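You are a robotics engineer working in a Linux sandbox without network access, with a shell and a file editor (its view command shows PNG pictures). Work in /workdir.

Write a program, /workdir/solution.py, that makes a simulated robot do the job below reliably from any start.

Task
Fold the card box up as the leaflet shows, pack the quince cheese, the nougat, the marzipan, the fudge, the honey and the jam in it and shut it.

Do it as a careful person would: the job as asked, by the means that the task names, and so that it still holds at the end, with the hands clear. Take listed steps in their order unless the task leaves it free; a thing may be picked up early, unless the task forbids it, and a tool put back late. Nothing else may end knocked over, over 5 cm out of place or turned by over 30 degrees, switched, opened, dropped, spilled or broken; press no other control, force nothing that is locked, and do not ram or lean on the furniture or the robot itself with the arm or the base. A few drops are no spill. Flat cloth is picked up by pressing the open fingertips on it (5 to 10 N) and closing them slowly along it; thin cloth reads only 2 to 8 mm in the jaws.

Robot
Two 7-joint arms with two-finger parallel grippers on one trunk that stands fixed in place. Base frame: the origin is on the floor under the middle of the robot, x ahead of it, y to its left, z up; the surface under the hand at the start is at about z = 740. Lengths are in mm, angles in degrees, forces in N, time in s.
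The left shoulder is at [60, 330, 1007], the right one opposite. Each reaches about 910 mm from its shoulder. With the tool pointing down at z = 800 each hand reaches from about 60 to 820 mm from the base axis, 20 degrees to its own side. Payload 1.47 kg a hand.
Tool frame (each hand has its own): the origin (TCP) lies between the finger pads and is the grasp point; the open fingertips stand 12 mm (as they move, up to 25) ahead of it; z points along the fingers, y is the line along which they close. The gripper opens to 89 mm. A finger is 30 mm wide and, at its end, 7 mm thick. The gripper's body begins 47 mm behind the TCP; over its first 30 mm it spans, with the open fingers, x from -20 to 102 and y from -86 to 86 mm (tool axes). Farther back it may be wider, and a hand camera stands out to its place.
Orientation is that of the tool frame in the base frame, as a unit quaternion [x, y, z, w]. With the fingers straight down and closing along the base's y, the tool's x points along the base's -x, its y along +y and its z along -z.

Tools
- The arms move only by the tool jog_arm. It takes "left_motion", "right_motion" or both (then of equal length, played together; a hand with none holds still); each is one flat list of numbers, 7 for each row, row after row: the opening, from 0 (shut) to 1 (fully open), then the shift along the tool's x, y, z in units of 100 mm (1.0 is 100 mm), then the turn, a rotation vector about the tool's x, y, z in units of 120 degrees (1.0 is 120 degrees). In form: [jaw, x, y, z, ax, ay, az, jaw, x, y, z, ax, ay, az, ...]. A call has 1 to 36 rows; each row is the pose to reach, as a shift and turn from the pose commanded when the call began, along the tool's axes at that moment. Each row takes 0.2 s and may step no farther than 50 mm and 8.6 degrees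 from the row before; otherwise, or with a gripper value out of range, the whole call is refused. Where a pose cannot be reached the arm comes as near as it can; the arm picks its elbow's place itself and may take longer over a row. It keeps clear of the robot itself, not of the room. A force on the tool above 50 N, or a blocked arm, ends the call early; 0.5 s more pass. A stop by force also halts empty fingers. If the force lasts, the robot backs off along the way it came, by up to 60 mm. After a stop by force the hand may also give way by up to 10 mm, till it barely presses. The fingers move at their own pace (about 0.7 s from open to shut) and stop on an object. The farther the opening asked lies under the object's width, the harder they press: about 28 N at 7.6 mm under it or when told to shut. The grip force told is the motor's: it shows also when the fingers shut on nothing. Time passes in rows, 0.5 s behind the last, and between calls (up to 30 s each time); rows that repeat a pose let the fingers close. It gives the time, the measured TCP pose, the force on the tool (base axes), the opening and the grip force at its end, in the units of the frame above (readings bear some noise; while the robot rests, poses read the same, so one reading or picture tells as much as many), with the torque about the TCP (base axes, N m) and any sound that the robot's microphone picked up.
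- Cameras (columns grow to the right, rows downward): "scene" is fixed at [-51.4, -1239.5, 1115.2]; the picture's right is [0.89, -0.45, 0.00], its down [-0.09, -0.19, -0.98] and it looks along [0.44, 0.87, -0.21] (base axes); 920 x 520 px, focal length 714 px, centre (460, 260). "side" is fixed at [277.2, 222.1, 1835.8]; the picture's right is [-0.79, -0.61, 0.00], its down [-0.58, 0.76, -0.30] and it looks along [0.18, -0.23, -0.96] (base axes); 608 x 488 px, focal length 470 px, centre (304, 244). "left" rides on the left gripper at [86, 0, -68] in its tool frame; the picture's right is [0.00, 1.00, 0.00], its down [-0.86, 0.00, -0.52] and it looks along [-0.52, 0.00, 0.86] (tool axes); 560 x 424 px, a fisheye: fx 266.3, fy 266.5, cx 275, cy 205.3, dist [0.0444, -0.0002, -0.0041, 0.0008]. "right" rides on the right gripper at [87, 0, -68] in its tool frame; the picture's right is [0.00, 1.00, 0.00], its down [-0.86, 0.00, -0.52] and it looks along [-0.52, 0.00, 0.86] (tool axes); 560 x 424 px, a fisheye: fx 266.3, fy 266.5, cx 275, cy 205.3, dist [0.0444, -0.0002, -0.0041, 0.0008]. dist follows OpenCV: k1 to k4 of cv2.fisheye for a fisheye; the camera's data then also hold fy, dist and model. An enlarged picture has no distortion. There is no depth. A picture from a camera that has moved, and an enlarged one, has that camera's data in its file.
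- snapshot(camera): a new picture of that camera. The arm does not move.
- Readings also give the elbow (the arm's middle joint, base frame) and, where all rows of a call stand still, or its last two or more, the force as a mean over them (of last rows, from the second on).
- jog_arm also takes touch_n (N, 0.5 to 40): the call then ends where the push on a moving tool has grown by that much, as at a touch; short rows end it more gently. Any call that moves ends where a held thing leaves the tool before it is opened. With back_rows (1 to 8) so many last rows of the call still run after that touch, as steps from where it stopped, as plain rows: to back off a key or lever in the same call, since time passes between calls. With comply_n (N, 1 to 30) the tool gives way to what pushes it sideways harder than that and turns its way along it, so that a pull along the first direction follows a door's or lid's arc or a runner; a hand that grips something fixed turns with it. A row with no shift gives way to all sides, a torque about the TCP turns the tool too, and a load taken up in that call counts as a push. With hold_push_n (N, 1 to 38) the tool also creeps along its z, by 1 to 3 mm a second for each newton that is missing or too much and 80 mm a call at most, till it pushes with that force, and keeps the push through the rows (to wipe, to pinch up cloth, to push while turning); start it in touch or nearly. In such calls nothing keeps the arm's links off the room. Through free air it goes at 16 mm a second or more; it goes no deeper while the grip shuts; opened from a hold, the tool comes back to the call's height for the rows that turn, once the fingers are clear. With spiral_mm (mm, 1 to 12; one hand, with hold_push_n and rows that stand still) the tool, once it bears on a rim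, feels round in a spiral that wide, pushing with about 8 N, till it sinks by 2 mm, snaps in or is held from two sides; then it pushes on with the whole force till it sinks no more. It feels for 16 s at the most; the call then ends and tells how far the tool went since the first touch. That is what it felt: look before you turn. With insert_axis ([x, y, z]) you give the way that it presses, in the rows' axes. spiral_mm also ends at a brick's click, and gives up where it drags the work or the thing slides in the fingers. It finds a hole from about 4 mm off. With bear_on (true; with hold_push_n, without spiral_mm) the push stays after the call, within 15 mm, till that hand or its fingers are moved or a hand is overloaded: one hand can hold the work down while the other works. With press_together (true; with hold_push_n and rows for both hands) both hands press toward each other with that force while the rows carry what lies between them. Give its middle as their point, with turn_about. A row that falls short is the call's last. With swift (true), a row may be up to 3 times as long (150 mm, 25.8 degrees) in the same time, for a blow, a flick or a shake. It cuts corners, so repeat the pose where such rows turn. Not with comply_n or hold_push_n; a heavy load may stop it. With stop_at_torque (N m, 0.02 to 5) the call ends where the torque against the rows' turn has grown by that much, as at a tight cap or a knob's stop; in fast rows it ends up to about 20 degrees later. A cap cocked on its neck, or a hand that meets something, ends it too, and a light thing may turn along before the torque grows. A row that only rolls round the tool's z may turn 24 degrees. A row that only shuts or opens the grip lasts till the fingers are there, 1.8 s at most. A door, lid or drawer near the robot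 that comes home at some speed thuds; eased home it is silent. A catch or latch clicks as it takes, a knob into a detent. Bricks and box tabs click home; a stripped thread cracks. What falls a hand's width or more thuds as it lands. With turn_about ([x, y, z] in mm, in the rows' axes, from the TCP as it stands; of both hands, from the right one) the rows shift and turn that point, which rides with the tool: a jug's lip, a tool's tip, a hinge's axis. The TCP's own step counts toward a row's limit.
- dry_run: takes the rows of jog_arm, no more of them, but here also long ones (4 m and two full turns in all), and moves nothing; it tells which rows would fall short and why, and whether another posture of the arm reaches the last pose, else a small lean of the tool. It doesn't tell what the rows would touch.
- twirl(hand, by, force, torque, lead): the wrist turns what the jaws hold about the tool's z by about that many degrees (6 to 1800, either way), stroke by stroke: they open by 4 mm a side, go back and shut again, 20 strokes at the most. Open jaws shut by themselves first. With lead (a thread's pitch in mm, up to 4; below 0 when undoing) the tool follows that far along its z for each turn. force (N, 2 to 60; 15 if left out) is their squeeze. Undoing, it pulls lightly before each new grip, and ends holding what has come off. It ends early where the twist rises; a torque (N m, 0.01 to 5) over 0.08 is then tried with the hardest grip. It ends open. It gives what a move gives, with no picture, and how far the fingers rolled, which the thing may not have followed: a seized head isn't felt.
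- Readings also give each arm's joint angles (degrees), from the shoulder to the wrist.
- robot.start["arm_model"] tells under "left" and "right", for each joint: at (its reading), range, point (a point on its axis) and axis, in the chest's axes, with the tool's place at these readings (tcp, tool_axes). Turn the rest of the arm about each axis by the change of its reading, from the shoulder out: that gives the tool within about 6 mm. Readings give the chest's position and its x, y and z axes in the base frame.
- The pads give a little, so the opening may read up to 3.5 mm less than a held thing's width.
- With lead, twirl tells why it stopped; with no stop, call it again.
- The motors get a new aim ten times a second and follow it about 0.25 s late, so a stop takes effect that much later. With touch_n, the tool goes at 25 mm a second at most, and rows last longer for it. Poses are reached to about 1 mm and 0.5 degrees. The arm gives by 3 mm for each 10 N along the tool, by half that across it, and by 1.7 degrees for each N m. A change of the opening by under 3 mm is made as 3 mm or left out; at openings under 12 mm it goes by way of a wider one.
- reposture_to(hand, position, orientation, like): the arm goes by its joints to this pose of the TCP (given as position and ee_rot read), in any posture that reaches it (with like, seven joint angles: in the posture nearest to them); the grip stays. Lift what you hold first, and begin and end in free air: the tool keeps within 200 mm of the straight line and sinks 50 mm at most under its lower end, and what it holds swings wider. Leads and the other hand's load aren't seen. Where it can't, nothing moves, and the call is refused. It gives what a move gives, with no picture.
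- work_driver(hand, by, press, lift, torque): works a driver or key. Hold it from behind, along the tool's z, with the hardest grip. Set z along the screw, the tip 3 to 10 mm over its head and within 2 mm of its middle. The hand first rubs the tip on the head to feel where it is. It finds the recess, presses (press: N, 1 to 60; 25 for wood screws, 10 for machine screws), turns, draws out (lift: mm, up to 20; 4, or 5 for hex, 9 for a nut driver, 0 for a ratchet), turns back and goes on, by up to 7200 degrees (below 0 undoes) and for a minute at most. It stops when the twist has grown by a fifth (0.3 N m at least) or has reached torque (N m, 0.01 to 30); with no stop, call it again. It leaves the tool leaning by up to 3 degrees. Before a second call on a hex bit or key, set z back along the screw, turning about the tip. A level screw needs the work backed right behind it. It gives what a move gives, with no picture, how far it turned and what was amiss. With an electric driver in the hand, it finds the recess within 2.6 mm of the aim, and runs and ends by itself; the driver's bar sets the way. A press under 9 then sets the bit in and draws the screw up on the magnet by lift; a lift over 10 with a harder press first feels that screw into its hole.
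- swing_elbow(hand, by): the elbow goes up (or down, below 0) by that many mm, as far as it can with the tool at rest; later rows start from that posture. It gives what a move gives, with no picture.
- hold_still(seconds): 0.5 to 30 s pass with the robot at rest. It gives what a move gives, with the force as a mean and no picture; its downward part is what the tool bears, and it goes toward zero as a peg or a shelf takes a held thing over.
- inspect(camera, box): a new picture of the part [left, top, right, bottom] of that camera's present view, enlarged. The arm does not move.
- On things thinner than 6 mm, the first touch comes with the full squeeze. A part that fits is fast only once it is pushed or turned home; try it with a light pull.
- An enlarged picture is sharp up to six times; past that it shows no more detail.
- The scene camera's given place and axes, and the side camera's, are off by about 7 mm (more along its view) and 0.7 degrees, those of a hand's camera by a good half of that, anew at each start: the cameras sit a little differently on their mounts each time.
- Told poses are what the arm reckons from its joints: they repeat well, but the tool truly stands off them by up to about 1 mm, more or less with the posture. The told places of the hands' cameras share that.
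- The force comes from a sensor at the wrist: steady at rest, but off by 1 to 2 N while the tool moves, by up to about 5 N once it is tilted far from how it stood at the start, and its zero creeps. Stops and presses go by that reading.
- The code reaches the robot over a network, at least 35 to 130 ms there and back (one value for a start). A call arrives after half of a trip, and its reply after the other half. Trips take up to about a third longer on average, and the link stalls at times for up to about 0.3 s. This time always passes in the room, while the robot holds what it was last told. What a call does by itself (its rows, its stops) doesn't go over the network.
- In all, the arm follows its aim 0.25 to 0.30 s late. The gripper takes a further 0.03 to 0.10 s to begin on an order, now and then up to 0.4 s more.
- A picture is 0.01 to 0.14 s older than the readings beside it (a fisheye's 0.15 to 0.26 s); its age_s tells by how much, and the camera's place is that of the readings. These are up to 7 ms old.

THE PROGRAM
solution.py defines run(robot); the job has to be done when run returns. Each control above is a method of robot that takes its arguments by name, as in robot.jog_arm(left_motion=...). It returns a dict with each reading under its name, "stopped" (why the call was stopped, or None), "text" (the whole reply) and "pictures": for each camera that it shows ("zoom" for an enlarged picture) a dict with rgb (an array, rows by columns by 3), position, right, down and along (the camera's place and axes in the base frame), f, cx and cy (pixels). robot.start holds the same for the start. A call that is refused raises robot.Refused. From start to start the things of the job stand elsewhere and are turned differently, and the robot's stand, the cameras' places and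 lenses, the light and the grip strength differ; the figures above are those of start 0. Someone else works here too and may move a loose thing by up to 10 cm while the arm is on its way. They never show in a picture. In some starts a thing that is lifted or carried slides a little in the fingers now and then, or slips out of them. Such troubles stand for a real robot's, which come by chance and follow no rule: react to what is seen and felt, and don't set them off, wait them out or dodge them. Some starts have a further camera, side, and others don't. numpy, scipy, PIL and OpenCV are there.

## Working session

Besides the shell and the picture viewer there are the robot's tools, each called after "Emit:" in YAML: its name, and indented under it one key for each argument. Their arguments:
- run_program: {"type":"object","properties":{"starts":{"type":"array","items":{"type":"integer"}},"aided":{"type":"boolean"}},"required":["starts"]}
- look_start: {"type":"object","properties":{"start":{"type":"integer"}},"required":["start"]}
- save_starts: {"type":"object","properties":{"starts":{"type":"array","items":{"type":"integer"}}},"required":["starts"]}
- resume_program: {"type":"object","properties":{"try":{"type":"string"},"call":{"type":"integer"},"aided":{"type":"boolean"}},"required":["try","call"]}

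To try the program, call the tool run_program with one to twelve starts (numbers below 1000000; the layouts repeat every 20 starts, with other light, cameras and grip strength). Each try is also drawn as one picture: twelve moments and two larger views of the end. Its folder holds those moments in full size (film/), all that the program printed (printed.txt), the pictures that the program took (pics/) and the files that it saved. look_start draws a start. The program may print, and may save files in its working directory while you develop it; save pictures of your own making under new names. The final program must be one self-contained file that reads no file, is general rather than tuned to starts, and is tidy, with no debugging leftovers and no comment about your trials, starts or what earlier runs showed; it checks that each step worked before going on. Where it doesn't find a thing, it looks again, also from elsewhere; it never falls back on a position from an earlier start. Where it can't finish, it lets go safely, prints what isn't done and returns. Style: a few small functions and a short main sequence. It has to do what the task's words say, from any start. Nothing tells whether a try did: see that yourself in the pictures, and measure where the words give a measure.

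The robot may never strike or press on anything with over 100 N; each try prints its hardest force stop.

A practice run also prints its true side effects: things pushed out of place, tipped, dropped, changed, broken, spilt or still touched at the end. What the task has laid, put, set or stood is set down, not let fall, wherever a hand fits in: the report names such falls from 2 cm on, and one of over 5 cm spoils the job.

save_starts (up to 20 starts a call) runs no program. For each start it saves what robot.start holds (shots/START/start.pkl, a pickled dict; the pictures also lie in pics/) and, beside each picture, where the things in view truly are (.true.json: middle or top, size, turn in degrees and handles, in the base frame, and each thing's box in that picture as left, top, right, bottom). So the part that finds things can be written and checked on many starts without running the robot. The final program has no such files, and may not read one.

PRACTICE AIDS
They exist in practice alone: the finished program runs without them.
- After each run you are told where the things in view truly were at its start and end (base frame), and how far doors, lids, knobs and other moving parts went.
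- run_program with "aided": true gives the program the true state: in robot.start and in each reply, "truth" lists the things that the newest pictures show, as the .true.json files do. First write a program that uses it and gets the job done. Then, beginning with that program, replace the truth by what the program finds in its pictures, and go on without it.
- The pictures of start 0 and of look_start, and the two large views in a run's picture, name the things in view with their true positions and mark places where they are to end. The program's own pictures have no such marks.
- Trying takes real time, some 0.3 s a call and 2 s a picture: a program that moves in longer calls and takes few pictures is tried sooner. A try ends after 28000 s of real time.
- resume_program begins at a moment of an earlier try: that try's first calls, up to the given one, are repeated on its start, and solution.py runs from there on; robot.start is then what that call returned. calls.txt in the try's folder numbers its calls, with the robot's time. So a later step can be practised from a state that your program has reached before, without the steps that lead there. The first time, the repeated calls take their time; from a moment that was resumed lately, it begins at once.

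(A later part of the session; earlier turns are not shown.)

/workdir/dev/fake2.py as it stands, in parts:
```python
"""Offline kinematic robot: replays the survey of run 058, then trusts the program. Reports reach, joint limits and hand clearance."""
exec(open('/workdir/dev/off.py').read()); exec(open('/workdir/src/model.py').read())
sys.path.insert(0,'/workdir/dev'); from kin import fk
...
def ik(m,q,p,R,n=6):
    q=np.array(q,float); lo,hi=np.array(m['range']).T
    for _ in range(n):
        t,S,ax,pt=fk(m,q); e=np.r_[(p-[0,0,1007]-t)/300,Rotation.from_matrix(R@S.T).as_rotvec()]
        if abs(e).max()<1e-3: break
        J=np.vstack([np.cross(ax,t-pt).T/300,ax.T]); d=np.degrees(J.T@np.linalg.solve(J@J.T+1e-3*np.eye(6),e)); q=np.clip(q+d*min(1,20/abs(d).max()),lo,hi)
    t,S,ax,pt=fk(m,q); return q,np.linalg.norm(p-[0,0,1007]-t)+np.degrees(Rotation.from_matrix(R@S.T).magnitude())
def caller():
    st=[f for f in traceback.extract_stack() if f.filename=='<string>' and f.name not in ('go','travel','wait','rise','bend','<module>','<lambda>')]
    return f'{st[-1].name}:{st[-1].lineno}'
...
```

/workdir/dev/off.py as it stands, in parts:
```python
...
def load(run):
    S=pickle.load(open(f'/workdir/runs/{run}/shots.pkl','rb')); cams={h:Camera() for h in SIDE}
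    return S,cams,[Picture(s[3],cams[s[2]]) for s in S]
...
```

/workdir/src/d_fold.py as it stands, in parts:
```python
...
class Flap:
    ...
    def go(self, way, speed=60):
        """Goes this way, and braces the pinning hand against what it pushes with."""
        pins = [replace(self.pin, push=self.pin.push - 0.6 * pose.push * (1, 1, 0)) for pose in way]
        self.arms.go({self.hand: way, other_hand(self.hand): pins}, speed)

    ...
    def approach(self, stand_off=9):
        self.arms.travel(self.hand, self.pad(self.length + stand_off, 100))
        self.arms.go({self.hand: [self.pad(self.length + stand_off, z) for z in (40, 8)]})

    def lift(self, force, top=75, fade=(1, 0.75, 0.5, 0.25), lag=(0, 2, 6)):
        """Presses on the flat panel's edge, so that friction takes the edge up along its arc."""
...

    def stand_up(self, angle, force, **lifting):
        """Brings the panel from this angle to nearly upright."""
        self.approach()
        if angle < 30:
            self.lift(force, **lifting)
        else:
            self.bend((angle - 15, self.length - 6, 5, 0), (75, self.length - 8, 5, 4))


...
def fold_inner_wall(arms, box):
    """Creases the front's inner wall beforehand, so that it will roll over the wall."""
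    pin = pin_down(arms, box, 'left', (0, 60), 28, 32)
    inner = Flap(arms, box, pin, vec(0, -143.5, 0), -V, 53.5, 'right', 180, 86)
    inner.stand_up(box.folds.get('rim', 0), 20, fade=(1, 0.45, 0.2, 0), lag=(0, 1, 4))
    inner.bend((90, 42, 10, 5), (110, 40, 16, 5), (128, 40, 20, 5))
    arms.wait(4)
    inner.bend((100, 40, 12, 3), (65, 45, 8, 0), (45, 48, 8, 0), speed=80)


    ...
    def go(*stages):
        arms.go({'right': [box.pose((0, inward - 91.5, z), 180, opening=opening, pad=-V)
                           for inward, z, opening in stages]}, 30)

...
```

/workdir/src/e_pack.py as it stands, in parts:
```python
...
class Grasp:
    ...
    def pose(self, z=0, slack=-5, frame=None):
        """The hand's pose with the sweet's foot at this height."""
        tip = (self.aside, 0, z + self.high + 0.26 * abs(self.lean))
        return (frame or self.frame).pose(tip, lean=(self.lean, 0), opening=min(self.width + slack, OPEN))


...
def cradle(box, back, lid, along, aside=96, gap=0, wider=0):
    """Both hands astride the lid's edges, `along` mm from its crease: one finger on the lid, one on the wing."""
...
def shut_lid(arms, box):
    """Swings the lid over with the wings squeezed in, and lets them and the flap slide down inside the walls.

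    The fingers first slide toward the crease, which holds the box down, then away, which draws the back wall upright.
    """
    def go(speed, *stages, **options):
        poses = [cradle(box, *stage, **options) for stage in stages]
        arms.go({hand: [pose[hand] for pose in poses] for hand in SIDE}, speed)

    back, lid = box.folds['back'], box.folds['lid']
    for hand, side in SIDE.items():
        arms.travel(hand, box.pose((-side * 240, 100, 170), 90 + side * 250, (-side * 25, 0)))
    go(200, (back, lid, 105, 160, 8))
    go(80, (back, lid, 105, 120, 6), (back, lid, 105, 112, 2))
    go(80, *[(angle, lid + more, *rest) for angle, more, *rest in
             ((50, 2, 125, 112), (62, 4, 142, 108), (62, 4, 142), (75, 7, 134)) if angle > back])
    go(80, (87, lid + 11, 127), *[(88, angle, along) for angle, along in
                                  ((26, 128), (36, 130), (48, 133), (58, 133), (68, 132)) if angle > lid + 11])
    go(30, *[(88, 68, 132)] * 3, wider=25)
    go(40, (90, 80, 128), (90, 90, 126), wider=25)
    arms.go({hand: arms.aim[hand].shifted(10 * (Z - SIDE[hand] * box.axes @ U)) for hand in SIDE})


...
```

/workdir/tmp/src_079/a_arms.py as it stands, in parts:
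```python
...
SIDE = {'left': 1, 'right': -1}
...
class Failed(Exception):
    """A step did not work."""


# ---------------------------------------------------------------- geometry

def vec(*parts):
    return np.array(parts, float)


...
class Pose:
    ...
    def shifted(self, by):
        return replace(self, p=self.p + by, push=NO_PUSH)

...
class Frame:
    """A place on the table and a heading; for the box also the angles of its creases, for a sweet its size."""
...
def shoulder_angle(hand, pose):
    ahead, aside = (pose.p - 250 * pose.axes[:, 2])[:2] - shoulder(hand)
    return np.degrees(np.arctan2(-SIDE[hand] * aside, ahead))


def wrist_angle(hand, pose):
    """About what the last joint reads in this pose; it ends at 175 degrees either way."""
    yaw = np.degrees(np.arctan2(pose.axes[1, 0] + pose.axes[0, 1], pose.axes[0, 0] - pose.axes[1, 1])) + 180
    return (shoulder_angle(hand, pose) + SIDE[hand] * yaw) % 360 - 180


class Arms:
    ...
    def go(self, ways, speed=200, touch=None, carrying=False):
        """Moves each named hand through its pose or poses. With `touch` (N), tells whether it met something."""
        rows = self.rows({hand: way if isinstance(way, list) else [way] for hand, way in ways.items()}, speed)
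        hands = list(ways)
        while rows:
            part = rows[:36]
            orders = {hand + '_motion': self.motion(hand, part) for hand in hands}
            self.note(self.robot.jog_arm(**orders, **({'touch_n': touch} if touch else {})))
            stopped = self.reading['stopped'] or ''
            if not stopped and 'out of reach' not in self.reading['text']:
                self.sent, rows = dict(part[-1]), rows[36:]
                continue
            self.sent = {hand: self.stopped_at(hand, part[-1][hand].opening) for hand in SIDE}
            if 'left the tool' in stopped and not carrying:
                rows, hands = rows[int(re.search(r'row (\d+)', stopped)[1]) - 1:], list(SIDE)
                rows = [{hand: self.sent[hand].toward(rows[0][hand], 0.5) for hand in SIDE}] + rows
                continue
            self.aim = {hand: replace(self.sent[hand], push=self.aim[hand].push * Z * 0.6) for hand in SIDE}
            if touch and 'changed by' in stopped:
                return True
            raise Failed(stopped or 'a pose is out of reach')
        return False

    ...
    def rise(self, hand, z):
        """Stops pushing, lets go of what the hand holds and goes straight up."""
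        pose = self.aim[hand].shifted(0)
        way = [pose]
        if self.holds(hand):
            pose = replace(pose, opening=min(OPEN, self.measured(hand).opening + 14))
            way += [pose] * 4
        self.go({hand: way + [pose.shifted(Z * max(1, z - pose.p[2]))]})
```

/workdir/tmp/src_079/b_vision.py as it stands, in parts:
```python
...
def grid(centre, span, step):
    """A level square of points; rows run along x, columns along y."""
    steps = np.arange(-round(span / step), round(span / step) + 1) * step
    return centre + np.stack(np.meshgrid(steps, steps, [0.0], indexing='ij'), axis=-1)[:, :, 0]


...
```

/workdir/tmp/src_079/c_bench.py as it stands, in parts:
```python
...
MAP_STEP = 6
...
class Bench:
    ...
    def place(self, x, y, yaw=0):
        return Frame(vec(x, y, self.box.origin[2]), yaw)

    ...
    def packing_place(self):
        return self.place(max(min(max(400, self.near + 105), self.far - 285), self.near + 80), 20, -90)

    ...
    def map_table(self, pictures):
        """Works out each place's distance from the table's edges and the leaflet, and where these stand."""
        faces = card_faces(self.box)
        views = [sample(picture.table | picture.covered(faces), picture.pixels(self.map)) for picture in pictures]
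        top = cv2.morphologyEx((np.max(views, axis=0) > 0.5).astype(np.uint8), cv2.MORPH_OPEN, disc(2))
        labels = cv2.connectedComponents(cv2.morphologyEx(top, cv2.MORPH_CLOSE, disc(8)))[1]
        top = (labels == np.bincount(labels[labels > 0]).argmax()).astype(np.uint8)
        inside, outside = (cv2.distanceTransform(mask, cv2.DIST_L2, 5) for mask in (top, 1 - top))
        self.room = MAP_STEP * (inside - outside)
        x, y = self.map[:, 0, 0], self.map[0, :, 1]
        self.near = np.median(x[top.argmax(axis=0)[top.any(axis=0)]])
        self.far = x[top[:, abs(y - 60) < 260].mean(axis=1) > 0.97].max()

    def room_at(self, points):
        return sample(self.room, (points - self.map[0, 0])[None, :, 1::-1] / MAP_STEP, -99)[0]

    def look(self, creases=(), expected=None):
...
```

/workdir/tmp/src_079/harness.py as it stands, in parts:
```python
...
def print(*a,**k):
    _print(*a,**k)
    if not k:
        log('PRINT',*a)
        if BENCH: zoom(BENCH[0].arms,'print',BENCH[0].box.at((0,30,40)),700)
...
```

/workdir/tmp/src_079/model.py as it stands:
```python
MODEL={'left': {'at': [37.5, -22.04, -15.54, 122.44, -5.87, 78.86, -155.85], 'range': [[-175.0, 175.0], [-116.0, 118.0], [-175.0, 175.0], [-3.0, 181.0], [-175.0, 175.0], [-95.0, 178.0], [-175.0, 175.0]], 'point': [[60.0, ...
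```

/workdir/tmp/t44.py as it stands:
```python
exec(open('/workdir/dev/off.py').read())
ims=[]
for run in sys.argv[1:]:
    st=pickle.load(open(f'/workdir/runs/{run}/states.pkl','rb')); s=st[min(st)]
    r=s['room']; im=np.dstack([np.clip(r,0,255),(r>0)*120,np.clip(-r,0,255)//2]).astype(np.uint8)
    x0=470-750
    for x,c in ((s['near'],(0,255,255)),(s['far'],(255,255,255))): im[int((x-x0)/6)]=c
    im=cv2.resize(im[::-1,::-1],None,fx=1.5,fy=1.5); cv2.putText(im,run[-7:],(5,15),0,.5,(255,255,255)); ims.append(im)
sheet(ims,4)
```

```bash
cd /workdir; grep -h SURVEY runs/*start{0,20,40,60}/log.txt 2>/dev/null | cut -c1-80; cat > tmp/t50.py <<'E'
exec(open('/workdir/dev/off.py').read()); exec(open('/workdir/src/model.py').read())
sys.path.insert(0,'/workdir/dev'); from kin import fk
src=open('/workdir/dev/fake2.py').read(); exec(src[src.index('def ik'):src.index('def caller')])
stages=[(36,6,105,160,8),(36,6,105,120,6),(36,6,105,112,2),(50,8,125,112),(62,10,142,108),(62,10,142),(75,13,134),(87,17,127),(28,4,105,160,8),(28,4,105,112,2),(36,6,90,160,8),(36,6,90,112,2),(36,6,105,135,8),(28,4,90,135,8)]
for x in (440,454,478):
    box=Frame(vec(x,20,740),-90.7); print('x',x)
    for st in stages:
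        P=cradle(box,*st); out=''
        for h in SIDE:
            p=P[h]; like=[shoulder_angle(h,p),0,0,120,0,60,np.clip(wrist_angle(h,p),-170,170)]
            q,e=ik(MODEL[h],like,p.p,p.axes,200); t,S,ax,pt=fk(MODEL[h],q)
            out+=f'  {h} {p.p} e{e:.1f} j4={q[3]:.0f} d={np.linalg.norm(pt[5]-pt[1]):.0f}'
        print(st,out)
print(MODEL['left']['range'])
E
python3 tmp/t50.py
```

```text
SURVEY 0.73 box(566.3,-111.2,740.0)y28.0 err(1.2,2.9) 368.0 866.0 (2.7,0.3,12.4,
SURVEY 0.86 box(566.3,-111.1,740.0)y28.1 err(1.2,2.9) 368.0 866.0 (1.9,0.3,11.8,
SURVEY 0.85 box(566.4,-111.0,740.0)y28.1 err(1.1,2.8) 368.0 866.0 (2.1,0.2,11.9,
SURVEY 0.83 box(565.9,-107.4,740.0)y28.2 err(-0.2,-0.6) 374.0 866.0 (-0.3,1.6,-5
x 440
(36, 6, 105, 160, 8)   left [684.6 188.4 851.8] e0.2 j4=51 d=629  right [ 680.4 -154.3  851.8] e0.0 j4=58 d=619
(36, 6, 105, 120, 6)   left [682.7 148.4 853.3] e0.1 j4=54 d=625  right [ 679.5 -114.3  853.3] e0.0 j4=59 d=617
(36, 6, 105, 112, 2)   left [680.  140.4 856.2] e0.1 j4=56 d=623  right [ 676.9 -106.2  856.2] e0.0 j4=60 d=615
(50, 8, 125, 112)   left [644.8 142.  907. ] e0.1 j4=72 d=590  right [ 641.8 -106.9  907. ] e0.1 j4=75 d=583
(62, 10, 142, 108)   left [605.3 139.2 939.8] e0.0 j4=85 d=556  right [ 602.4 -103.2  939.8] e0.0 j4=87 d=550
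(62, 10, 142)   left [605.2 127.2 939.8] e0.0 j4=85 d=556  right [602.5 -91.2 939.8] e0.0 j4=87 d=551
(75, 13, 134)   left [553.7 127.1 938.2] e0.0 j4=101 d=506  right [551.1 -89.8 938.2] e0.0 j4=102 d=502
(87, 17, 127)   left [508.8 126.6 923.8] e0.0 j4=113 d=461  right [506.2 -88.2 923.8] e0.0 j4=113 d=458
(28, 4, 105, 160, 8)   left [706.4 188.1 822. ] e0.3 j4=23 d=649  right [ 702.2 -154.6  822. ] e0.1 j4=43 d=639
(28, 4, 105, 112, 2)   left [702.6 140.1 827.1] e0.2 j4=38 d=643  right [ 699.6 -106.5  827.1] e0.0 j4=45 d=636
(36, 6, 90, 160, 8)   left [673.4 188.5 841.7] e0.0 j4=58 d=619  right [ 669.2 -154.2  841.7] e0.0 j4=64 d=608
(36, 6, 90, 112, 2)   left [668.8 140.6 846.2] e0.0 j4=62 d=612  right [ 665.8 -106.1  846.2] e0.0 j4=65 d=605
(36, 6, 105, 135, 8)   left [684.2 163.4 851.8] e0.1 j4=53 d=627  right [ 680.7 -129.3  851.8] e0.0 j4=58 d=618
(28, 4, 90, 135, 8)   left [693.4 163.3 814. ] e0.0 j4=45 d=637  right [ 689.8 -129.4  814. ] e0.3 j4=53 d=627
x 454
(36, 6, 105, 160, 8)   left [698.6 188.4 851.8] e0.1 j4=39 d=642  right [ 694.4 -154.3  851.8] e0.3 j4=50 d=631
(36, 6, 105, 120, 6)   left [696.7 148.4 853.3] e0.0 j4=44 d=638  right [ 693.5 -114.3  853.3] e0.2 j4=51 d=630
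(36, 6, 105, 112, 2)   left [694.  140.4 856.2] e0.0 j4=46 d=635  right [ 690.9 -106.2  856.2] e0.2 j4=52 d=628
(50, 8, 125, 112)   left [658.8 142.  907. ] e0.2 j4=66 d=603  right [ 655.8 -106.9  907. ] e0.1 j4=70 d=596
(62, 10, 142, 108)   left [619.3 139.2 939.8] e0.0 j4=80 d=569  right [ 616.4 -103.2  939.8] e0.0 j4=83 d=563
(62, 10, 142)   left [619.2 127.2 939.8] e0.0 j4=81 d=569  right [616.5 -91.2 939.8] e0.0 j4=83 d=564
(75, 13, 134)   left [567.7 127.1 938.2] e0.0 j4=97 d=519  right [565.1 -89.8 938.2] e0.0 j4=98 d=515
(87, 17, 127)   left [522.8 126.6 923.8] e0.0 j4=109 d=474  right [520.2 -88.2 923.8] e0.0 j4=110 d=471
(28, 4, 105, 160, 8)   left [720.4 188.1 822. ] e15.1 j4=16 d=648  right [ 716.2 -154.6  822. ] e1.6 j4=23 d=649
(28, 4, 105, 112, 2)   left [716.6 140.1 827.1] e7.7 j4=16 d=648  right [ 713.6 -106.5  827.1] e0.2 j4=26 d=649
(36, 6, 90, 160, 8)   left [687.4 188.5 841.7] e0.3 j4=49 d=632  right [ 683.2 -154.2  841.7] e0.1 j4=57 d=621
(36, 6, 90, 112, 2)   left [682.8 140.6 846.2] e0.1 j4=54 d=625  right [ 679.8 -106.1  846.2] e0.0 j4=59 d=618
(36, 6, 105, 135, 8)   left [698.2 163.4 851.8] e0.1 j4=42 d=640  right [ 694.7 -129.3  851.8] e0.3 j4=50 d=631
(28, 4, 90, 135, 8)   left [707.4 163.3 814. ] e0.2 j4=26 d=649  right [ 703.8 -129.4  814. ] e0.1 j4=41 d=640
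x 478
(36, 6, 105, 160, 8)   left [722.6 188.4 851.8] e16.2 j4=29 d=648  right [ 718.4 -154.3  851.8] e3.3 j4=19 d=649
(36, 6, 105, 120, 6)   left [720.7 148.4 853.3] e13.3 j4=13 d=647  right [ 717.5 -114.3  853.3] e1.6 j4=23 d=649
(36, 6, 105, 112, 2)   left [718.  140.4 856.2] e9.9 j4=12 d=646  right [ 714.9 -106.2  856.2] e0.3 j4=22 d=649
(50, 8, 125, 112)   left [682.8 142.  907. ] e0.1 j4=54 d=625  right [ 679.8 -106.9  907. ] e0.0 j4=58 d=618
(62, 10, 142, 108)   left [643.3 139.2 939.8] e0.0 j4=72 d=591  right [ 640.4 -103.2  939.8] e0.0 j4=74 d=585
(62, 10, 142)   left [643.2 127.2 939.8] e0.0 j4=72 d=591  right [640.5 -91.2 939.8] e0.0 j4=74 d=586
(75, 13, 134)   left [591.7 127.1 938.2] e0.0 j4=90 d=541  right [589.1 -89.8 938.2] e0.0 j4=92 d=537
(87, 17, 127)   left [546.8 126.6 923.8] e0.0 j4=103 d=496  right [544.2 -88.2 923.8] e0.0 j4=104 d=493
(28, 4, 105, 160, 8)   left [744.4 188.1 822. ] e37.5 j4=18 d=648  right [ 740.2 -154.6  822. ] e29.1 j4=11 d=645
(28, 4, 105, 112, 2)   left [740.6 140.1 827.1] e32.1 j4=16 d=648  right [ 737.6 -106.5  827.1] e27.0 j4=7 d=642
(36, 6, 90, 160, 8)   left [711.4 188.5 841.7] e4.0 j4=18 d=648  right [ 707.2 -154.2  841.7] e0.1 j4=38 d=643
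(36, 6, 90, 112, 2)   left [706.8 140.6 846.2] e0.1 j4=32 d=647  right [ 703.8 -106.1  846.2] e0.1 j4=42 d=640
(36, 6, 105, 135, 8)   left [722.2 163.4 851.8] e16.6 j4=35 d=645  right [ 718.7 -129.3  851.8] e2.7 j4=20 d=649
(28, 4, 90, 135, 8)   left [731.4 163.3 814. ] e27.2 j4=7 d=643  right [ 727.8 -129.4  814. ] e18.0 j4=7 d=643
[[-175.0, 175.0], [-116.0, 118.0], [-175.0, 175.0], [-3.0, 181.0], [-175.0, 175.0], [-95.0, 178.0], [-175.0, 175.0]]
```

```bash
cd /workdir; cp -r src tmp/src_079_b; python3 - <<'E'
import re
def sub(f,a,b):
    s=open(f).read(); assert s.count(a)==1,(f,a,s.count(a)); open(f,'w').write(s.replace(a,b))
sub('src/a_arms.py','''    """A step did not work."""
''','''    """A step did not work."""


class OutOfReach(Failed):
    """An arm came only near to its pose."""
''')
sub('src/a_arms.py',"raise Failed(stopped or 'a pose is out of reach')","raise Failed(stopped) if stopped else OutOfReach('a pose is out of reach')")
sub('src/a_arms.py',"""        self.go({hand: way + [pose.shifted(Z * max(1, z - pose.p[2]))]})""","""        with suppress(OutOfReach):
            self.go({hand: way + [pose.shifted(Z * max(1, z - pose.p[2]))]})""")
sub('src/c_bench.py',"""        return self.place(max(min(max(400, self.near + 105), self.far - 285), self.near + 80), 20, -90)""",
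'''        """The open lid points away from the robot; it has to be within reach and short of the leaflet."""
        return self.place(max(min(max(400, self.near + 105), self.far - 285, 435), self.near + 76), 20, -90)''')
sub('src/c_bench.py',"""        inside, outside = (cv2.distanceTransform(mask, cv2.DIST_L2, 5) for mask in (top, 1 - top))
        self.room = MAP_STEP * (inside - outside)
        x, y = self.map[:, 0, 0], self.map[0, :, 1]
        self.near = np.median(x[top.argmax(axis=0)[top.any(axis=0)]])
        self.far = x[top[:, abs(y - 60) < 260].mean(axis=1) > 0.97].max()
""","""        x, y = self.map[:, 0, 0], self.map[0, :, 1]
        filled = top[:, abs(y - 60) < 260].mean(axis=1)
        self.near, self.far = x[filled > 0.8].min(), x[filled > 0.97].max()
        top[x < self.near] = 0
        inside, outside = (cv2.distanceTransform(mask, cv2.DIST_L2, 5) for mask in (top, 1 - top))
        self.room = MAP_STEP * (inside - outside)
""")
sub('src/d_fold.py',"""    inner.stand_up(box.folds.get('rim', 0), 20, fade=(1, 0.45, 0.2, 0), lag=(0, 1, 4))
""","""    if box.folds.get('rim', 0) < 30:
        inner.approach()
        inner.lift(20, fade=(1, 0.45, 0.2, 0), lag=(0, 1, 4))
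        arms.rise('right', box.origin[2] + 110)
    inner.stand_up(max(33, box.folds.get('rim', 0)))
""")
sub('src/d_fold.py',"def stand_up(self, angle, force, **lifting):","def stand_up(self, angle, force=0):")
sub('src/d_fold.py',"self.lift(force, **lifting)","self.lift(force)")
sub('src/e_pack.py',"""    go(200, (back, lid, 105, 160, 8))
    go(80, (back, lid, 105, 120, 6), (back, lid, 105, 112, 2))""","""    go(200, (back, lid, 97, 150, 8))
    go(80, (back, lid, 97, 120, 6), (back, lid, 97, 112, 2))""")
E
cat > tmp/t51.py <<'E'
exec(open('/workdir/dev/off.py').read())
for run in sorted(glob.glob('/workdir/runs/07[89]_*')+glob.glob('/workdir/runs/069*')):
    st=pickle.load(open(f'{run}/states.pkl','rb')); s=st[min(st)]
    top=s['room']>0; m=grid(vec(470,-20,740),750,6); x,y=m[:,0,0],m[0,:,1]
    filled=top[:,abs(y-60)<260].mean(axis=1); i=np.flatnonzero(filled>0.8)[0]
    print(run[-11:],s['near'],s['far'],'->',x[filled>0.8].min(),x[filled>0.97].max(),filled[i-4:i+4].round(2).tolist())
E
python3 tmp/t51.py; for r in runs/07[89]_*; do grep -E "^LOOK.*bw=" $r/log.txt | awk '{printf "%s %s | ", $6,$7}'; echo; done; for r in 36 60; do grep -A22 "passed its" runs/079_start$r/log.txt | grep -E "LOOK|stand_up|inner|approach" | cut -c1-150; done
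```

```text
069_start21 230.0 680.0 -> 230.0 680.0 [0.0, 0.0, 0.0, 0.0, 0.97, 1.0, 1.0, 1.0]
069_start26 326.0 734.0 -> 332.0 734.0 [0.0, 0.0, 0.09, 0.63, 1.0, 1.0, 1.0, 1.0]
069_start44 284.0 758.0 -> 284.0 758.0 [0.34, 0.37, 0.47, 0.6, 1.0, 1.0, 1.0, 1.0]
069_start45 236.0 692.0 -> 230.0 692.0 [0.0, 0.0, 0.0, 0.0, 0.92, 1.0, 1.0, 1.0]
078_start22 326.0 770.0 -> 332.0 770.0 [0.15, 0.24, 0.34, 0.71, 1.0, 1.0, 1.0, 1.0]
078_start28 236.0 680.0 -> 230.0 680.0 [0.0, 0.0, 0.0, 0.0, 0.84, 1.0, 1.0, 1.0]
078_start32 236.0 650.0 -> 236.0 650.0 [0.0, 0.0, 0.0, 0.78, 1.0, 1.0, 1.0, 1.0]
078_start43 182.0 602.0 -> 182.0 602.0 [0.0, 0.0, 0.16, 0.29, 1.0, 1.0, 1.0, 1.0]
078_start50 326.0 752.0 -> 332.0 752.0 [0.03, 0.13, 0.26, 0.69, 1.0, 1.0, 1.0, 1.0]
078_start67 236.0 686.0 -> 230.0 686.0 [0.0, 0.0, 0.0, 0.0, 0.91, 1.0, 1.0, 1.0]
079_start36 278.0 692.0 -> 284.0 692.0 [0.0, 0.0, 0.0, 0.49, 1.0, 1.0, 1.0, 1.0]
079_start45 236.0 692.0 -> 230.0 692.0 [0.0, 0.0, 0.0, 0.0, 0.93, 1.0, 1.0, 1.0]
079_start54 182.0 626.0 -> 182.0 626.0 [0.0, 0.0, 0.0, 0.15, 1.0, 1.0, 1.0, 1.0]
079_start55 278.0 728.0 -> 278.0 728.0 [0.55, 0.58, 0.62, 0.67, 0.92, 1.0, 1.0, 1.0]
079_start60 374.0 866.0 -> 374.0 866.0 [0.41, 0.44, 0.58, 0.74, 1.0, 1.0, 1.0, 1.0]
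079_start61 236.0 680.0 -> 236.0 680.0 [0.0, 0.0, 0.0, 0.74, 0.9, 0.99, 1.0, 1.0]
079_start66 326.0 734.0 -> 332.0 734.0 [0.06, 0.12, 0.27, 0.77, 1.0, 1.0, 1.0, 1.0]
079_start73 236.0 608.0 -> 236.0 608.0 [0.0, 0.0, 0.0, 0.77, 1.0, 1.0, 1.0, 1.0]
079_start77 284.0 686.0 -> 284.0 686.0 [0.0, 0.0, 0.0, 0.2, 1.0, 1.0, 1.0, 1.0]
079_start78 -52.0 566.0 -> 170.0 566.0 [0.09, 0.1, 0.13, 0.41, 0.92, 1.0, 1.0, 1.0]
bw=40 lid=6/6 | bw=35 lid=7 | Rw=90/88 Lw=90/88 | 
bw=34 lid=10/6 | bw=34 lid=7 | Rw=89/88 Lw=91/88 | 
bw=41 lid=4/6 | bw=37 lid=6 | Rw=90/88 Lw=90/88 | 
bw=40 lid=5/6 | bw=37 lid=6 | Rw=90/88 Lw=90/88 | 
bw=41 lid=5/6 | bw=34 lid=9 | Rw=90/88 Lw=90/88 | Rw=90/88 Lw=90/88 | Rw=90/88 Lw=90/88 | 
bw=41 lid=5/6 | bw=36 lid=6 | Rw=90/88 Lw=90/88 | 
bw=41 lid=5/6 | bw=36 lid=6 | Rw=90/88 Lw=90/88 | 
bw=42 lid=4/6 | bw=36 lid=7 | Rw=89/88 Lw=90/88 | 
bw=42 lid=4/6 | bw=38 lid=6 | Rw=90/88 Lw=90/88 | 
bw=42 lid=4/6 | bw=36 lid=7 | Rw=90/88 Lw=90/88 | 
bw=42 lid=4/6 | bw=36 lid=6 | 
bw=43 lid=2/6 | bw=36 lid=7 | Rw=90/88 Lw=90/88 | 
bw=40 lid=6/6 | bw=35 lid=10 | Rw=90/88 Lw=90/88 | 
bw=41 lid=4/6 | bw=34 lid=10 | Rw=90/88 Lw=90/88 | 
bw=41 lid=5/6 | bw=35 lid=7 | Rw=90/88 Lw=90/88 | 
bw=42 lid=3/6 | bw=34 lid=10 | Rw=90/88 Lw=90/88 | 
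#219 t418 fold_inner_wall:884 | (408,6)y1 fw=5 iw=8 wt=62 | L:F(-1,1,3)w0 R:F(-0,-2,1)w89 stopped in row 3 (right hand): the force on the tool passed 
LOOK #230 0.68 box(406.9,5.9,739.1)y0.8 err(0.1,0.1) wt=33/34
#237 t443 approach:808 | (408,6)y1 fw=0 | L:F(-2,-1,34)w0 R:w86 
#237 t443 approach:808 T | (408,6)y1  | L:F(-2,-1,34)w0 R:w86 
#238 t444 approach:809 | (408,6)y1  | L:F(-2,-1,34)w0 R:w86 
#239 t446 stand_up:831 | (408,6)y1 fw=8 iw=8 wt=61 | L:F(-2,2,32)w0 R:e(0,2,1)F(-1,-2,0)w86 
#240 t448 fold_inner_wall:884 | (408,6)y1 fw=3 iw=12 wt=116 | L:F(-1,2,32)w0 R:e(0,2,1)F(-0,-3,2)w87 
#241 t452 fold_inner_wall:885 W | (408,6)y1 wt=118 | L:F(-1,2,32)w0 R:e(-0,1,-0)F(2,-2,2)w87 
#242 t454 fold_inner_wall:886 | (408,6)y1 fw=1 iw=3 wt=66 | L:F(-2,-1,34)w0 R:w86 
#219 t418 fold_inner_wall:884 | (496,5)y-1 fw=8 iw=9 wt=64 | L:e(0,1,2)F(-2,2,4)w0 R:F(-0,-2,1)w87 stopped in row 3 (right hand): the force on the too
LOOK #230 0.67 box(494.5,4.8,740.5)y-0.9 err(0.5,0.2) wt=34/33
#237 t443 approach:808 | (495,5)y-1  | L:F(0,-0,33)w0 R:w86 
#237 t443 approach:808 T | (495,5)y-1  | L:F(0,-0,33)w0 R:w86 
#238 t444 approach:809 | (495,5)y-1  | L:F(0,-0,33)w0 R:w86 
#239 t446 stand_up:831 | (495,5)y-1 fw=8 iw=8 wt=61 | L:F(1,1,31)w0 R:e(0,3,2)F(0,-2,1)w86 
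#240 t447 fold_inner_wall:884 | (495,5)y-1 fw=2 iw=12 Lfe=71 wt=114 | L:F(0,2,32)w0 R:e(0,2,-0)F(0,-3,3)w87 
#241 t452 fold_inner_wall:885 W | (495,5)y-1 wt=116 | L:F(0,2,32)w0 R:e(0,2,-0)F(1,-3,3)w86 
#242 t453 fold_inner_wall:886 | (495,5)y-1 iw=3 Lfe=55 wt=65 | L:F(1,-0,31)w0 R:w86 
```

```bash
cd /workdir; python3 tmp/t44.py 079_start78 079_start55 079_start60 069_start44 078_start22 078_start28 079_start36 079_start73; cat shots/0/pics/000_scene.true.json | head -c 700; ls runs/079_start60
```

```text
{"time_s": 0.0, "things": [{"name": "card box", "centre": [566.0, -108.0, 741.0], "size": [213.0, 183.0, 3.0], "yaw": 28.0, "tilt": 0, "foot_top_z": [740.0, 743.0], "box": [411, 293, 556, 335]}, {"name": "quince cheese", "centre": [508.0, 303.0, 750.0], "size": [56.0, 44.0, 20.0], "yaw": 110.0, "tilt": 0, "foot_top_z": [740.0, 760.0], "box": [365, 261, 394, 275]}, {"name": "card box inside", "top": [565.0, -107.0, 743.0], "size": [186.0, 146.0], "yaw": 28.0}, {"name": "nougat", "centre": [649.0, 401.0, 749.0], "size": [30.0, 72.0, 18.0], "yaw": -86.0, "tilt": 0, "foot_top_z": [740.0, 758.0], "box": [404, 250, 434, 262]}, {"name": "marzipan", "centre": [670.0, 274.0, 749.0], "size": [30.0, 72calls.txt
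film
film.png
full.txt
log.txt
pics
printed.txt
shots.pkl
solution.py
states.pkl
z_220_print.png
z_445_print.png
z_480_print.png
z_595_print.png
z_600_print.png
```

View /workdir/tmp/m.png

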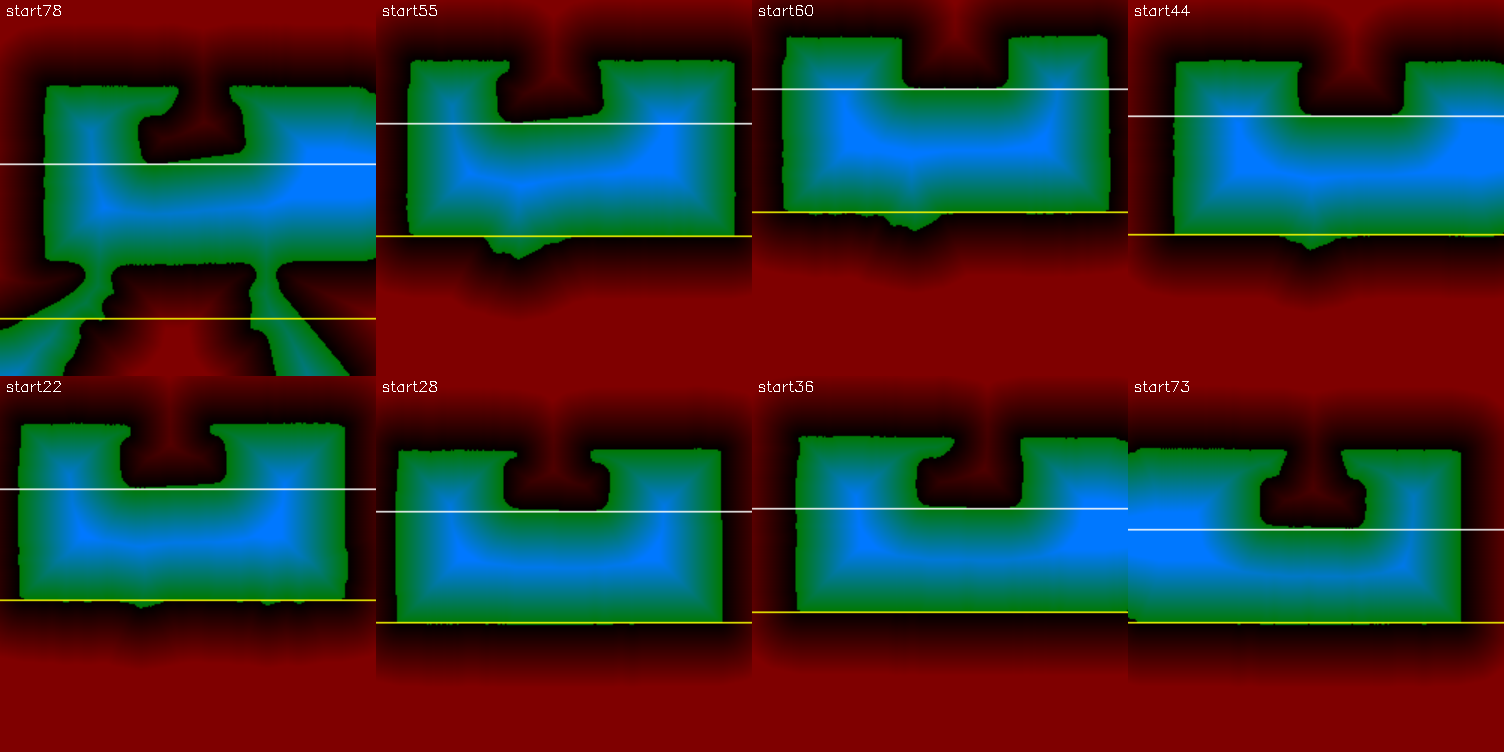

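```bash
cd /workdir; python3 - <<'E'
def sub(f,a,b):
    s=open(f).read(); assert s.count(a)==1,(f,a,s.count(a)); open(f,'w').write(s.replace(a,b))
sub('src/c_bench.py',"""        filled = top[:, abs(y - 60) < 260].mean(axis=1)
        self.near, self.far = x[filled > 0.8].min(), x[filled > 0.97].max()
""","""        self.near = x[top[:, abs(y) < 520].mean(axis=1) > 0.7].min()
        self.far = x[top[:, abs(y - 60) < 260].mean(axis=1) > 0.97].max()
""")
sub('tmp/t51.py',"filled=top[:,abs(y-60)<260].mean(axis=1); i=np.flatnonzero(filled>0.8)[0]","filled=top[:,abs(y)<520].mean(axis=1); i=np.flatnonzero(filled>0.7)[0]")
sub('tmp/t51.py',"x[filled>0.8].min()","x[filled>0.7].min()")
E
python3 tmp/t51.py; dev/mk dev; awk 'length>120' src/[a-e]_*.py; sed -n '/^def fold_inner_wall/,/^def roll_front/p' src/d_fold.py
```

```text
069_start21 230.0 680.0 -> 230.0 680.0 [0.0, 0.0, 0.0, 0.0, 0.9, 1.0, 1.0, 1.0]
069_start26 326.0 734.0 -> 326.0 734.0 [0.0, 0.0, 0.01, 0.18, 0.71, 1.0, 1.0, 1.0]
069_start44 284.0 758.0 -> 284.0 758.0 [0.17, 0.18, 0.23, 0.31, 1.0, 1.0, 1.0, 1.0]
069_start45 236.0 692.0 -> 236.0 698.0 [0.0, 0.0, 0.0, 0.56, 0.99, 1.0, 1.0, 1.0]
078_start22 326.0 770.0 -> 326.0 776.0 [0.05, 0.09, 0.18, 0.36, 0.8, 1.0, 1.0, 1.0]
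078_start28 236.0 680.0 -> 236.0 680.0 [0.0, 0.0, 0.0, 0.49, 1.0, 1.0, 1.0, 1.0]
078_start32 236.0 650.0 -> 236.0 650.0 [0.0, 0.0, 0.0, 0.53, 1.0, 1.0, 1.0, 1.0]
078_start43 182.0 602.0 -> 182.0 602.0 [0.0, 0.0, 0.13, 0.26, 0.92, 1.0, 1.0, 1.0]
078_start50 326.0 752.0 -> 326.0 752.0 [0.01, 0.05, 0.12, 0.28, 0.73, 1.0, 1.0, 1.0]
078_start67 236.0 686.0 -> 236.0 686.0 [0.0, 0.0, 0.0, 0.53, 1.0, 1.0, 1.0, 1.0]
079_start36 278.0 692.0 -> 284.0 692.0 [0.0, 0.0, 0.0, 0.45, 1.0, 1.0, 1.0, 1.0]
079_start45 236.0 692.0 -> 236.0 698.0 [0.0, 0.0, 0.0, 0.59, 1.0, 1.0, 1.0, 1.0]
079_start54 182.0 626.0 -> 182.0 620.0 [0.0, 0.0, 0.0, 0.18, 0.97, 1.0, 1.0, 1.0]
079_start55 278.0 728.0 -> 284.0 728.0 [0.29, 0.31, 0.34, 0.66, 1.0, 1.0, 1.0, 1.0]
079_start60 374.0 866.0 -> 374.0 866.0 [0.2, 0.22, 0.3, 0.57, 1.0, 1.0, 1.0, 1.0]
079_start61 236.0 680.0 -> 236.0 680.0 [0.0, 0.0, 0.0, 0.58, 0.95, 0.99, 1.0, 1.0]
079_start66 326.0 734.0 -> 326.0 734.0 [0.01, 0.07, 0.14, 0.31, 0.83, 1.0, 1.0, 1.0]
079_start73 236.0 608.0 -> 236.0 614.0 [0.0, 0.0, 0.0, 0.46, 1.0, 1.0, 1.0, 1.0]
079_start77 284.0 686.0 -> 284.0 692.0 [0.0, 0.0, 0.0, 0.16, 0.98, 1.0, 1.0, 1.0]
079_start78 -52.0 566.0 -> 170.0 566.0 [0.21, 0.23, 0.26, 0.42, 0.73, 0.86, 1.0, 1.0]
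def fold_inner_wall(arms, box):
    """Creases the front's inner wall beforehand, so that it will roll over the wall."""
    pin = pin_down(arms, box, 'left', (0, 60), 28, 32)
    inner = Flap(arms, box, pin, vec(0, -143.5, 0), -V, 53.5, 'right', 180, 86)
    if box.folds.get('rim', 0) < 30:
        inner.approach()
        inner.lift(20, fade=(1, 0.45, 0.2, 0), lag=(0, 1, 4))
        arms.rise('right', box.origin[2] + 110)
    inner.stand_up(max(33, box.folds.get('rim', 0)))
    inner.bend((90, 42, 10, 5), (110, 40, 16, 5), (128, 40, 20, 5))
    arms.wait(4)
    inner.bend((100, 40, 12, 3), (65, 45, 8, 0), (45, 48, 8, 0), speed=80)


def roll_front(arms, box):
```

Emit:
run_program:
  starts: [80,96,98,81,84,85,86,89,91,92,95,99]
  aided: true

```text
start 80: the program ran to its end; ended at 1116 s after 578 calls; force stops 0; side effects: none; picture: runs/080_start80/film.png
truly, at the start (base frame, mm): card box middle [566.0, -108.0, 741.0], turned 28.0 degrees; quince cheese middle [508.0, 303.0, 750.0], turned 110.0 degrees; card box inside top [565.0, -107.0, 743.0], turned 28.0 degrees; nougat middle [649.0, 401.0, 749.0], turned -86.0 degrees; marzipan middle [670.0, 274.0, 749.0], turned -132.0 degrees; fudge middle [447.0, -475.0, 750.0], turned 77.0 degrees; honey middle [633.0, -383.0, 751.0], turned 114.0 degrees; jam middle [489.0, -375.0, 751.0], turned 64.0 degrees; card box left front ear middle [505.0, -274.0, 741.0], turned to -0.0 degrees (shut 90.0, open 0.0); card box inner wall middle [648.0, -262.0, 741.0], turned to -0.0 degrees (shut 90.0, open 0.0); card box wall top middle [635.0, -237.0, 741.0], turned to -0.0 degrees (shut 90.0, open 0.0); card box front wall middle [621.0, -212.0, 741.0], turned to -0.0 degrees (shut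 90.0, open 0.0); card box left side middle [449.0, -170.0, 741.0], turned to 0.0 degrees (shut 90.0, open 0.0); card box lid middle [458.0, 94.0, 741.0], turned to -0.0 degrees (shut 90.0, open 0.0); card box lid flap middle [407.0, 189.0, 741.0], turned to 0.0 degrees (shut 90.0, open 0.0); card box right lid wing middle [564.0, 155.0, 741.0], turned to 0.0 degrees (shut 90.0, open 0.0)
truly, at the end (base frame, mm): card box middle [438.0, 22.0, 741.0], turned -90.0 degrees; quince cheese middle [482.0, -29.0, 753.0], turned 0.0 degrees; nougat middle [480.0, 28.0, 752.0], turned 89.0 degrees; marzipan middle [479.0, 78.0, 752.0], turned 89.0 degrees; fudge middle [401.0, 84.0, 753.0], turned -180.0 degrees; honey middle [402.0, 20.0, 754.0], turned -172.0 degrees; jam middle [400.0, -39.0, 754.0], turned 49.0 degrees; card box left lid wing middle [440.0, 124.0, 772.0], turned to 87.8 degrees (shut 90.0, open 0.0); card box left side middle [439.0, 128.0, 767.0], turned to 89.2 degrees (shut 90.0, open 0.0); card box right lid wing middle [438.0, -81.0, 772.0], turned to 87.9 degrees (shut 90.0, open 0.0); card box right side middle [437.0, -85.0, 767.0], turned to 89.3 degrees (shut 90.0, open 0.0); card box left front ear middle [350.0, 100.0, 767.0], turned to 89.6 degrees (shut 90.0, open 0.0); card box left back ear middle [524.0, 99.0, 767.0], turned to 96.5 degrees (shut 90.0, open 0.0); card box lid middle [442.0, 22.0, 792.0], turned to 89.6 degrees (shut 90.0, open 0.0); card box right front ear middle [349.0, -55.0, 767.0], turned to 89.6 degrees (shut 90.0, open 0.0); card box wall top middle [349.0, 22.0, 793.0], turned to 86.2 degrees (shut 90.0, open 0.0)
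truly, parts that move: card box left front ear turns from 90 (shut) to 0 (open) degrees: -0 at the start, -20.1 to 148.8 on the way, 89.6 at the end; card box inner wall turns from 90 (shut) to 0 (open) degrees: -0 at the start, -0 to 108.1 on the way, 93 at the end; card box wall top turns from 90 (shut) to 0 (open) degrees: -0 at the start, -0 to 115.7 on the way, 86.2 at the end; card box front wall turns from 90 (shut) to 0 (open) degrees: -0 at the start, -0 to 90.1 on the way, 89.4 at the end; card box left side turns from 90 (shut) to 0 (open) degrees: 0 at the start, 0 to 143.5 on the way, 89.2 at the end; card box lid turns from 90 (shut) to 0 (open) degrees: -0 at the start, -0.8 to 89.6 on the way, 89.6 at the end; card box lid flap turns from 90 (shut) to 0 (open) degrees: 0 at the start, 0 to 166.6 on the way, 97.6 at the end; card box right lid wing turns from 90 (shut) to 0 (open) degrees: 0 at the start, 0 to 115.8 on the way, 87.9 at the end
Interrupted: the nougat was not gripped squarely
The box is folded, packed and shut.

start 96: the program ran to its end; ended at 1174 s after 612 calls; force stops 0; side effects: none; picture: runs/080_start96/film.png
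truly, at the start (base frame, mm): card box middle [523.0, -107.0, 741.0], turned 6.0 degrees; quince cheese middle [755.0, 218.0, 750.0], turned -86.0 degrees; card box inside top [523.0, -105.0, 743.0], turned 6.0 degrees; nougat middle [393.0, 361.0, 749.0], turned 132.0 degrees; marzipan middle [504.0, 400.0, 749.0], turned 144.0 degrees; fudge middle [411.0, -488.0, 750.0], turned 74.0 degrees; honey middle [470.0, -367.0, 751.0], turned -79.0 degrees; jam middle [570.0, -417.0, 751.0], turned 9.0 degrees; card box inner wall middle [542.0, -280.0, 741.0], turned to -0.0 degrees (shut 90.0, open 0.0); card box wall top middle [539.0, -252.0, 741.0], turned to -0.0 degrees (shut 90.0, open 0.0); card box left front ear middle [405.0, -238.0, 741.0], turned to -0.0 degrees (shut 90.0, open 0.0); card box front wall middle [536.0, -224.0, 741.0], turned to -0.0 degrees (shut 90.0, open 0.0); card box lid middle [497.0, 121.0, 741.0], turned to 0.0 degrees (shut 90.0, open 0.0); card box left lid wing middle [376.0, 111.0, 741.0], turned to 0.0 degrees (shut 90.0, open 0.0); card box lid flap middle [485.0, 228.0, 741.0], turned to 0.0 degrees (shut 90.0, open 0.0); card box back wall middle [510.0, 10.0, 741.0], turned to -0.0 degrees (shut 90.0, open 0.0)
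truly, at the end (base frame, mm): card box middle [397.0, 22.0, 741.0], turned -91.0 degrees; quince cheese middle [443.0, -29.0, 753.0], turned -1.0 degrees; card box inside top [398.0, 22.0, 743.0], turned -91.0 degrees; nougat middle [440.0, 28.0, 752.0], turned 89.0 degrees; fudge middle [360.0, 84.0, 753.0], turned 179.0 degrees; honey middle [359.0, 20.0, 754.0], turned -9.0 degrees; card box left lid wing middle [400.0, 125.0, 773.0], turned to 87.9 degrees (shut 90.0, open 0.0); card box left side middle [399.0, 129.0, 767.0], turned to 89.8 degrees (shut 90.0, open 0.0); card box right lid wing middle [396.0, -81.0, 773.0], turned to 87.9 degrees (shut 90.0, open 0.0); card box right side middle [395.0, -85.0, 767.0], turned to 89.4 degrees (shut 90.0, open 0.0); card box left front ear middle [310.0, 101.0, 767.0], turned to 89.6 degrees (shut 90.0, open 0.0); card box left back ear middle [483.0, 99.0, 767.0], turned to 96.0 degrees (shut 90.0, open 0.0); card box lid middle [401.0, 22.0, 792.0], turned to 89.4 degrees (shut 90.0, open 0.0); card box right back ear middle [481.0, -58.0, 767.0], turned to 95.3 degrees (shut 90.0, open 0.0); card box right front ear middle [307.0, -54.0, 767.0], turned to 89.6 degrees (shut 90.0, open 0.0); card box wall top middle [308.0, 24.0, 793.0], turned to 89.3 degrees (shut 90.0, open 0.0)
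truly, parts that move: card box inner wall turns from 90 (shut) to 0 (open) degrees: -0 at the start, -0 to 108.7 on the way, 89.9 at the end; card box wall top turns from 90 (shut) to 0 (open) degrees: -0 at the start, -0 to 113.6 on the way, 89.3 at the end; card box left front ear turns from 90 (shut) to 0 (open) degrees: -0 at the start, -22.2 to 101.7 on the way, 89.6 at the end; card box front wall turns from 90 (shut) to 0 (open) degrees: -0 at the start, -0 to 90.4 on the way, 89.4 at the end; card box lid turns from 90 (shut) to 0 (open) degrees: 0 at the start, -1 to 89.4 on the way, 89.4 at the end; card box left lid wing turns from 90 (shut) to 0 (open) degrees: 0 at the start, 0 to 111.1 on the way, 87.9 at the end; card box lid flap turns from 90 (shut) to 0 (open) degrees: 0 at the start, 0 to 162.1 on the way, 95.9 at the end; card box back wall turns from 90 (shut) to 0 (open) degrees: -0 at the start, -0.3 to 36.1 on the way, 36.1 at the end
Interrupted: the nougat was not gripped squarely
Interrupted: stopped in row 6 (left hand): the held thing left the tool; the commanded pose is now the measured one
Interrupted: stopped in row 2 (right hand): the held thing left the tool; the commanded pose is now the measured one
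The box is folded, packed and shut.

start 98: the program ran to its end; ended at 1254 s after 630 calls; force stops 1, the hardest at 50 N; side effects: none; picture: runs/080_start98/film.png
truly, at the start (base frame, mm): card box middle [370.0, -184.0, 741.0], turned 6.0 degrees; quince cheese middle [352.0, 354.0, 750.0], turned -180.0 degrees; card box inside top [370.0, -183.0, 743.0], turned 6.0 degrees; nougat middle [293.0, 295.0, 749.0], turned -99.0 degrees; marzipan middle [463.0, 258.0, 749.0], turned 67.0 degrees; fudge middle [259.0, -434.0, 750.0], turned 31.0 degrees; honey middle [555.0, -362.0, 751.0], turned 21.0 degrees; jam middle [414.0, -471.0, 751.0], turned -158.0 degrees; card box right lid wing middle [466.0, 60.0, 741.0], turned to 0.0 degrees (shut 90.0, open 0.0); card box lid middle [345.0, 44.0, 741.0], turned to 0.0 degrees (shut 90.0, open 0.0); card box right back ear middle [489.0, -54.0, 741.0], turned to 0.0 degrees (shut 90.0, open 0.0); card box lid flap middle [334.0, 151.0, 741.0], turned to 0.0 degrees (shut 90.0, open 0.0); leaflet middle [680.0, -34.0, 873.0], turned -82.0 degrees; card box inner wall middle [389.0, -358.0, 741.0], turned to -0.0 degrees (shut 90.0, open 0.0); card box wall top middle [386.0, -330.0, 741.0], turned to -0.0 degrees (shut 90.0, open 0.0); card box back wall middle [357.0, -68.0, 741.0], turned to -0.0 degrees (shut 90.0, open 0.0)
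truly, at the end (base frame, mm): card box middle [277.0, 24.0, 741.0], turned -91.0 degrees; quince cheese middle [316.0, -25.0, 753.0], turned -1.0 degrees; card box inside top [278.0, 24.0, 743.0], turned -91.0 degrees; nougat middle [314.0, 31.0, 752.0], turned 89.0 degrees; marzipan middle [315.0, 80.0, 752.0], turned -91.0 degrees; fudge middle [239.0, 89.0, 753.0], turned 179.0 degrees; honey middle [237.0, 25.0, 754.0], turned 96.0 degrees; jam middle [237.0, -34.0, 754.0], turned -158.0 degrees; card box left lid wing middle [279.0, 127.0, 773.0], turned to 87.8 degrees (shut 90.0, open 0.0); card box left side middle [278.0, 131.0, 767.0], turned to 89.2 degrees (shut 90.0, open 0.0); card box right lid wing middle [276.0, -78.0, 773.0], turned to 87.8 degrees (shut 90.0, open 0.0); card box left front ear middle [189.0, 103.0, 767.0], turned to 89.6 degrees (shut 90.0, open 0.0); card box right side middle [275.0, -82.0, 767.0], turned to 89.3 degrees (shut 90.0, open 0.0); card box left back ear middle [361.0, 102.0, 767.0], turned to 99.0 degrees (shut 90.0, open 0.0); card box lid middle [281.0, 24.0, 792.0], turned to 89.3 degrees (shut 90.0, open 0.0); card box wall top middle [188.0, 25.0, 793.0], turned to 89.5 degrees (shut 90.0, open 0.0)
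truly, parts that move: card box right lid wing turns from 90 (shut) to 0 (open) degrees: 0 at the start, 0 to 115.9 on the way, 87.8 at the end; card box lid turns from 90 (shut) to 0 (open) degrees: 0 at the start, -0.9 to 89.3 on the way, 89.3 at the end; card box right back ear turns from 90 (shut) to 0 (open) degrees: 0 at the start, -27.9 to 164 on the way, 97.7 at the end; card box lid flap turns from 90 (shut) to 0 (open) degrees: 0 at the start, 0 to 165.3 on the way, 97.4 at the end; card box inner wall turns from 90 (shut) to 0 (open) degrees: -0 at the start, -0 to 108 on the way, 89.7 at the end; card box wall top turns from 90 (shut) to 0 (open) degrees: -0 at the start, -0 to 117.6 on the way, 89.5 at the end; card box back wall turns from 90 (shut) to 0 (open) degrees: -0 at the start, -0.6 to 81.5 on the way, 81.5 at the end; card box front wall turns from 90 (shut) to 0 (open) degrees: -0 at the start, -0 to 90.1 on the way, 89.4 at the end
Interrupted: the quince cheese was not gripped squarely
Interrupted: stopped in row 5 (left hand): the force on the tool passed its limit at 50 N (the readings are from after the stop); the commanded pose is now the measured one
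Interrupted: stopped in row 17 (left hand): the held thing left the tool; the commanded pose is now the measured one
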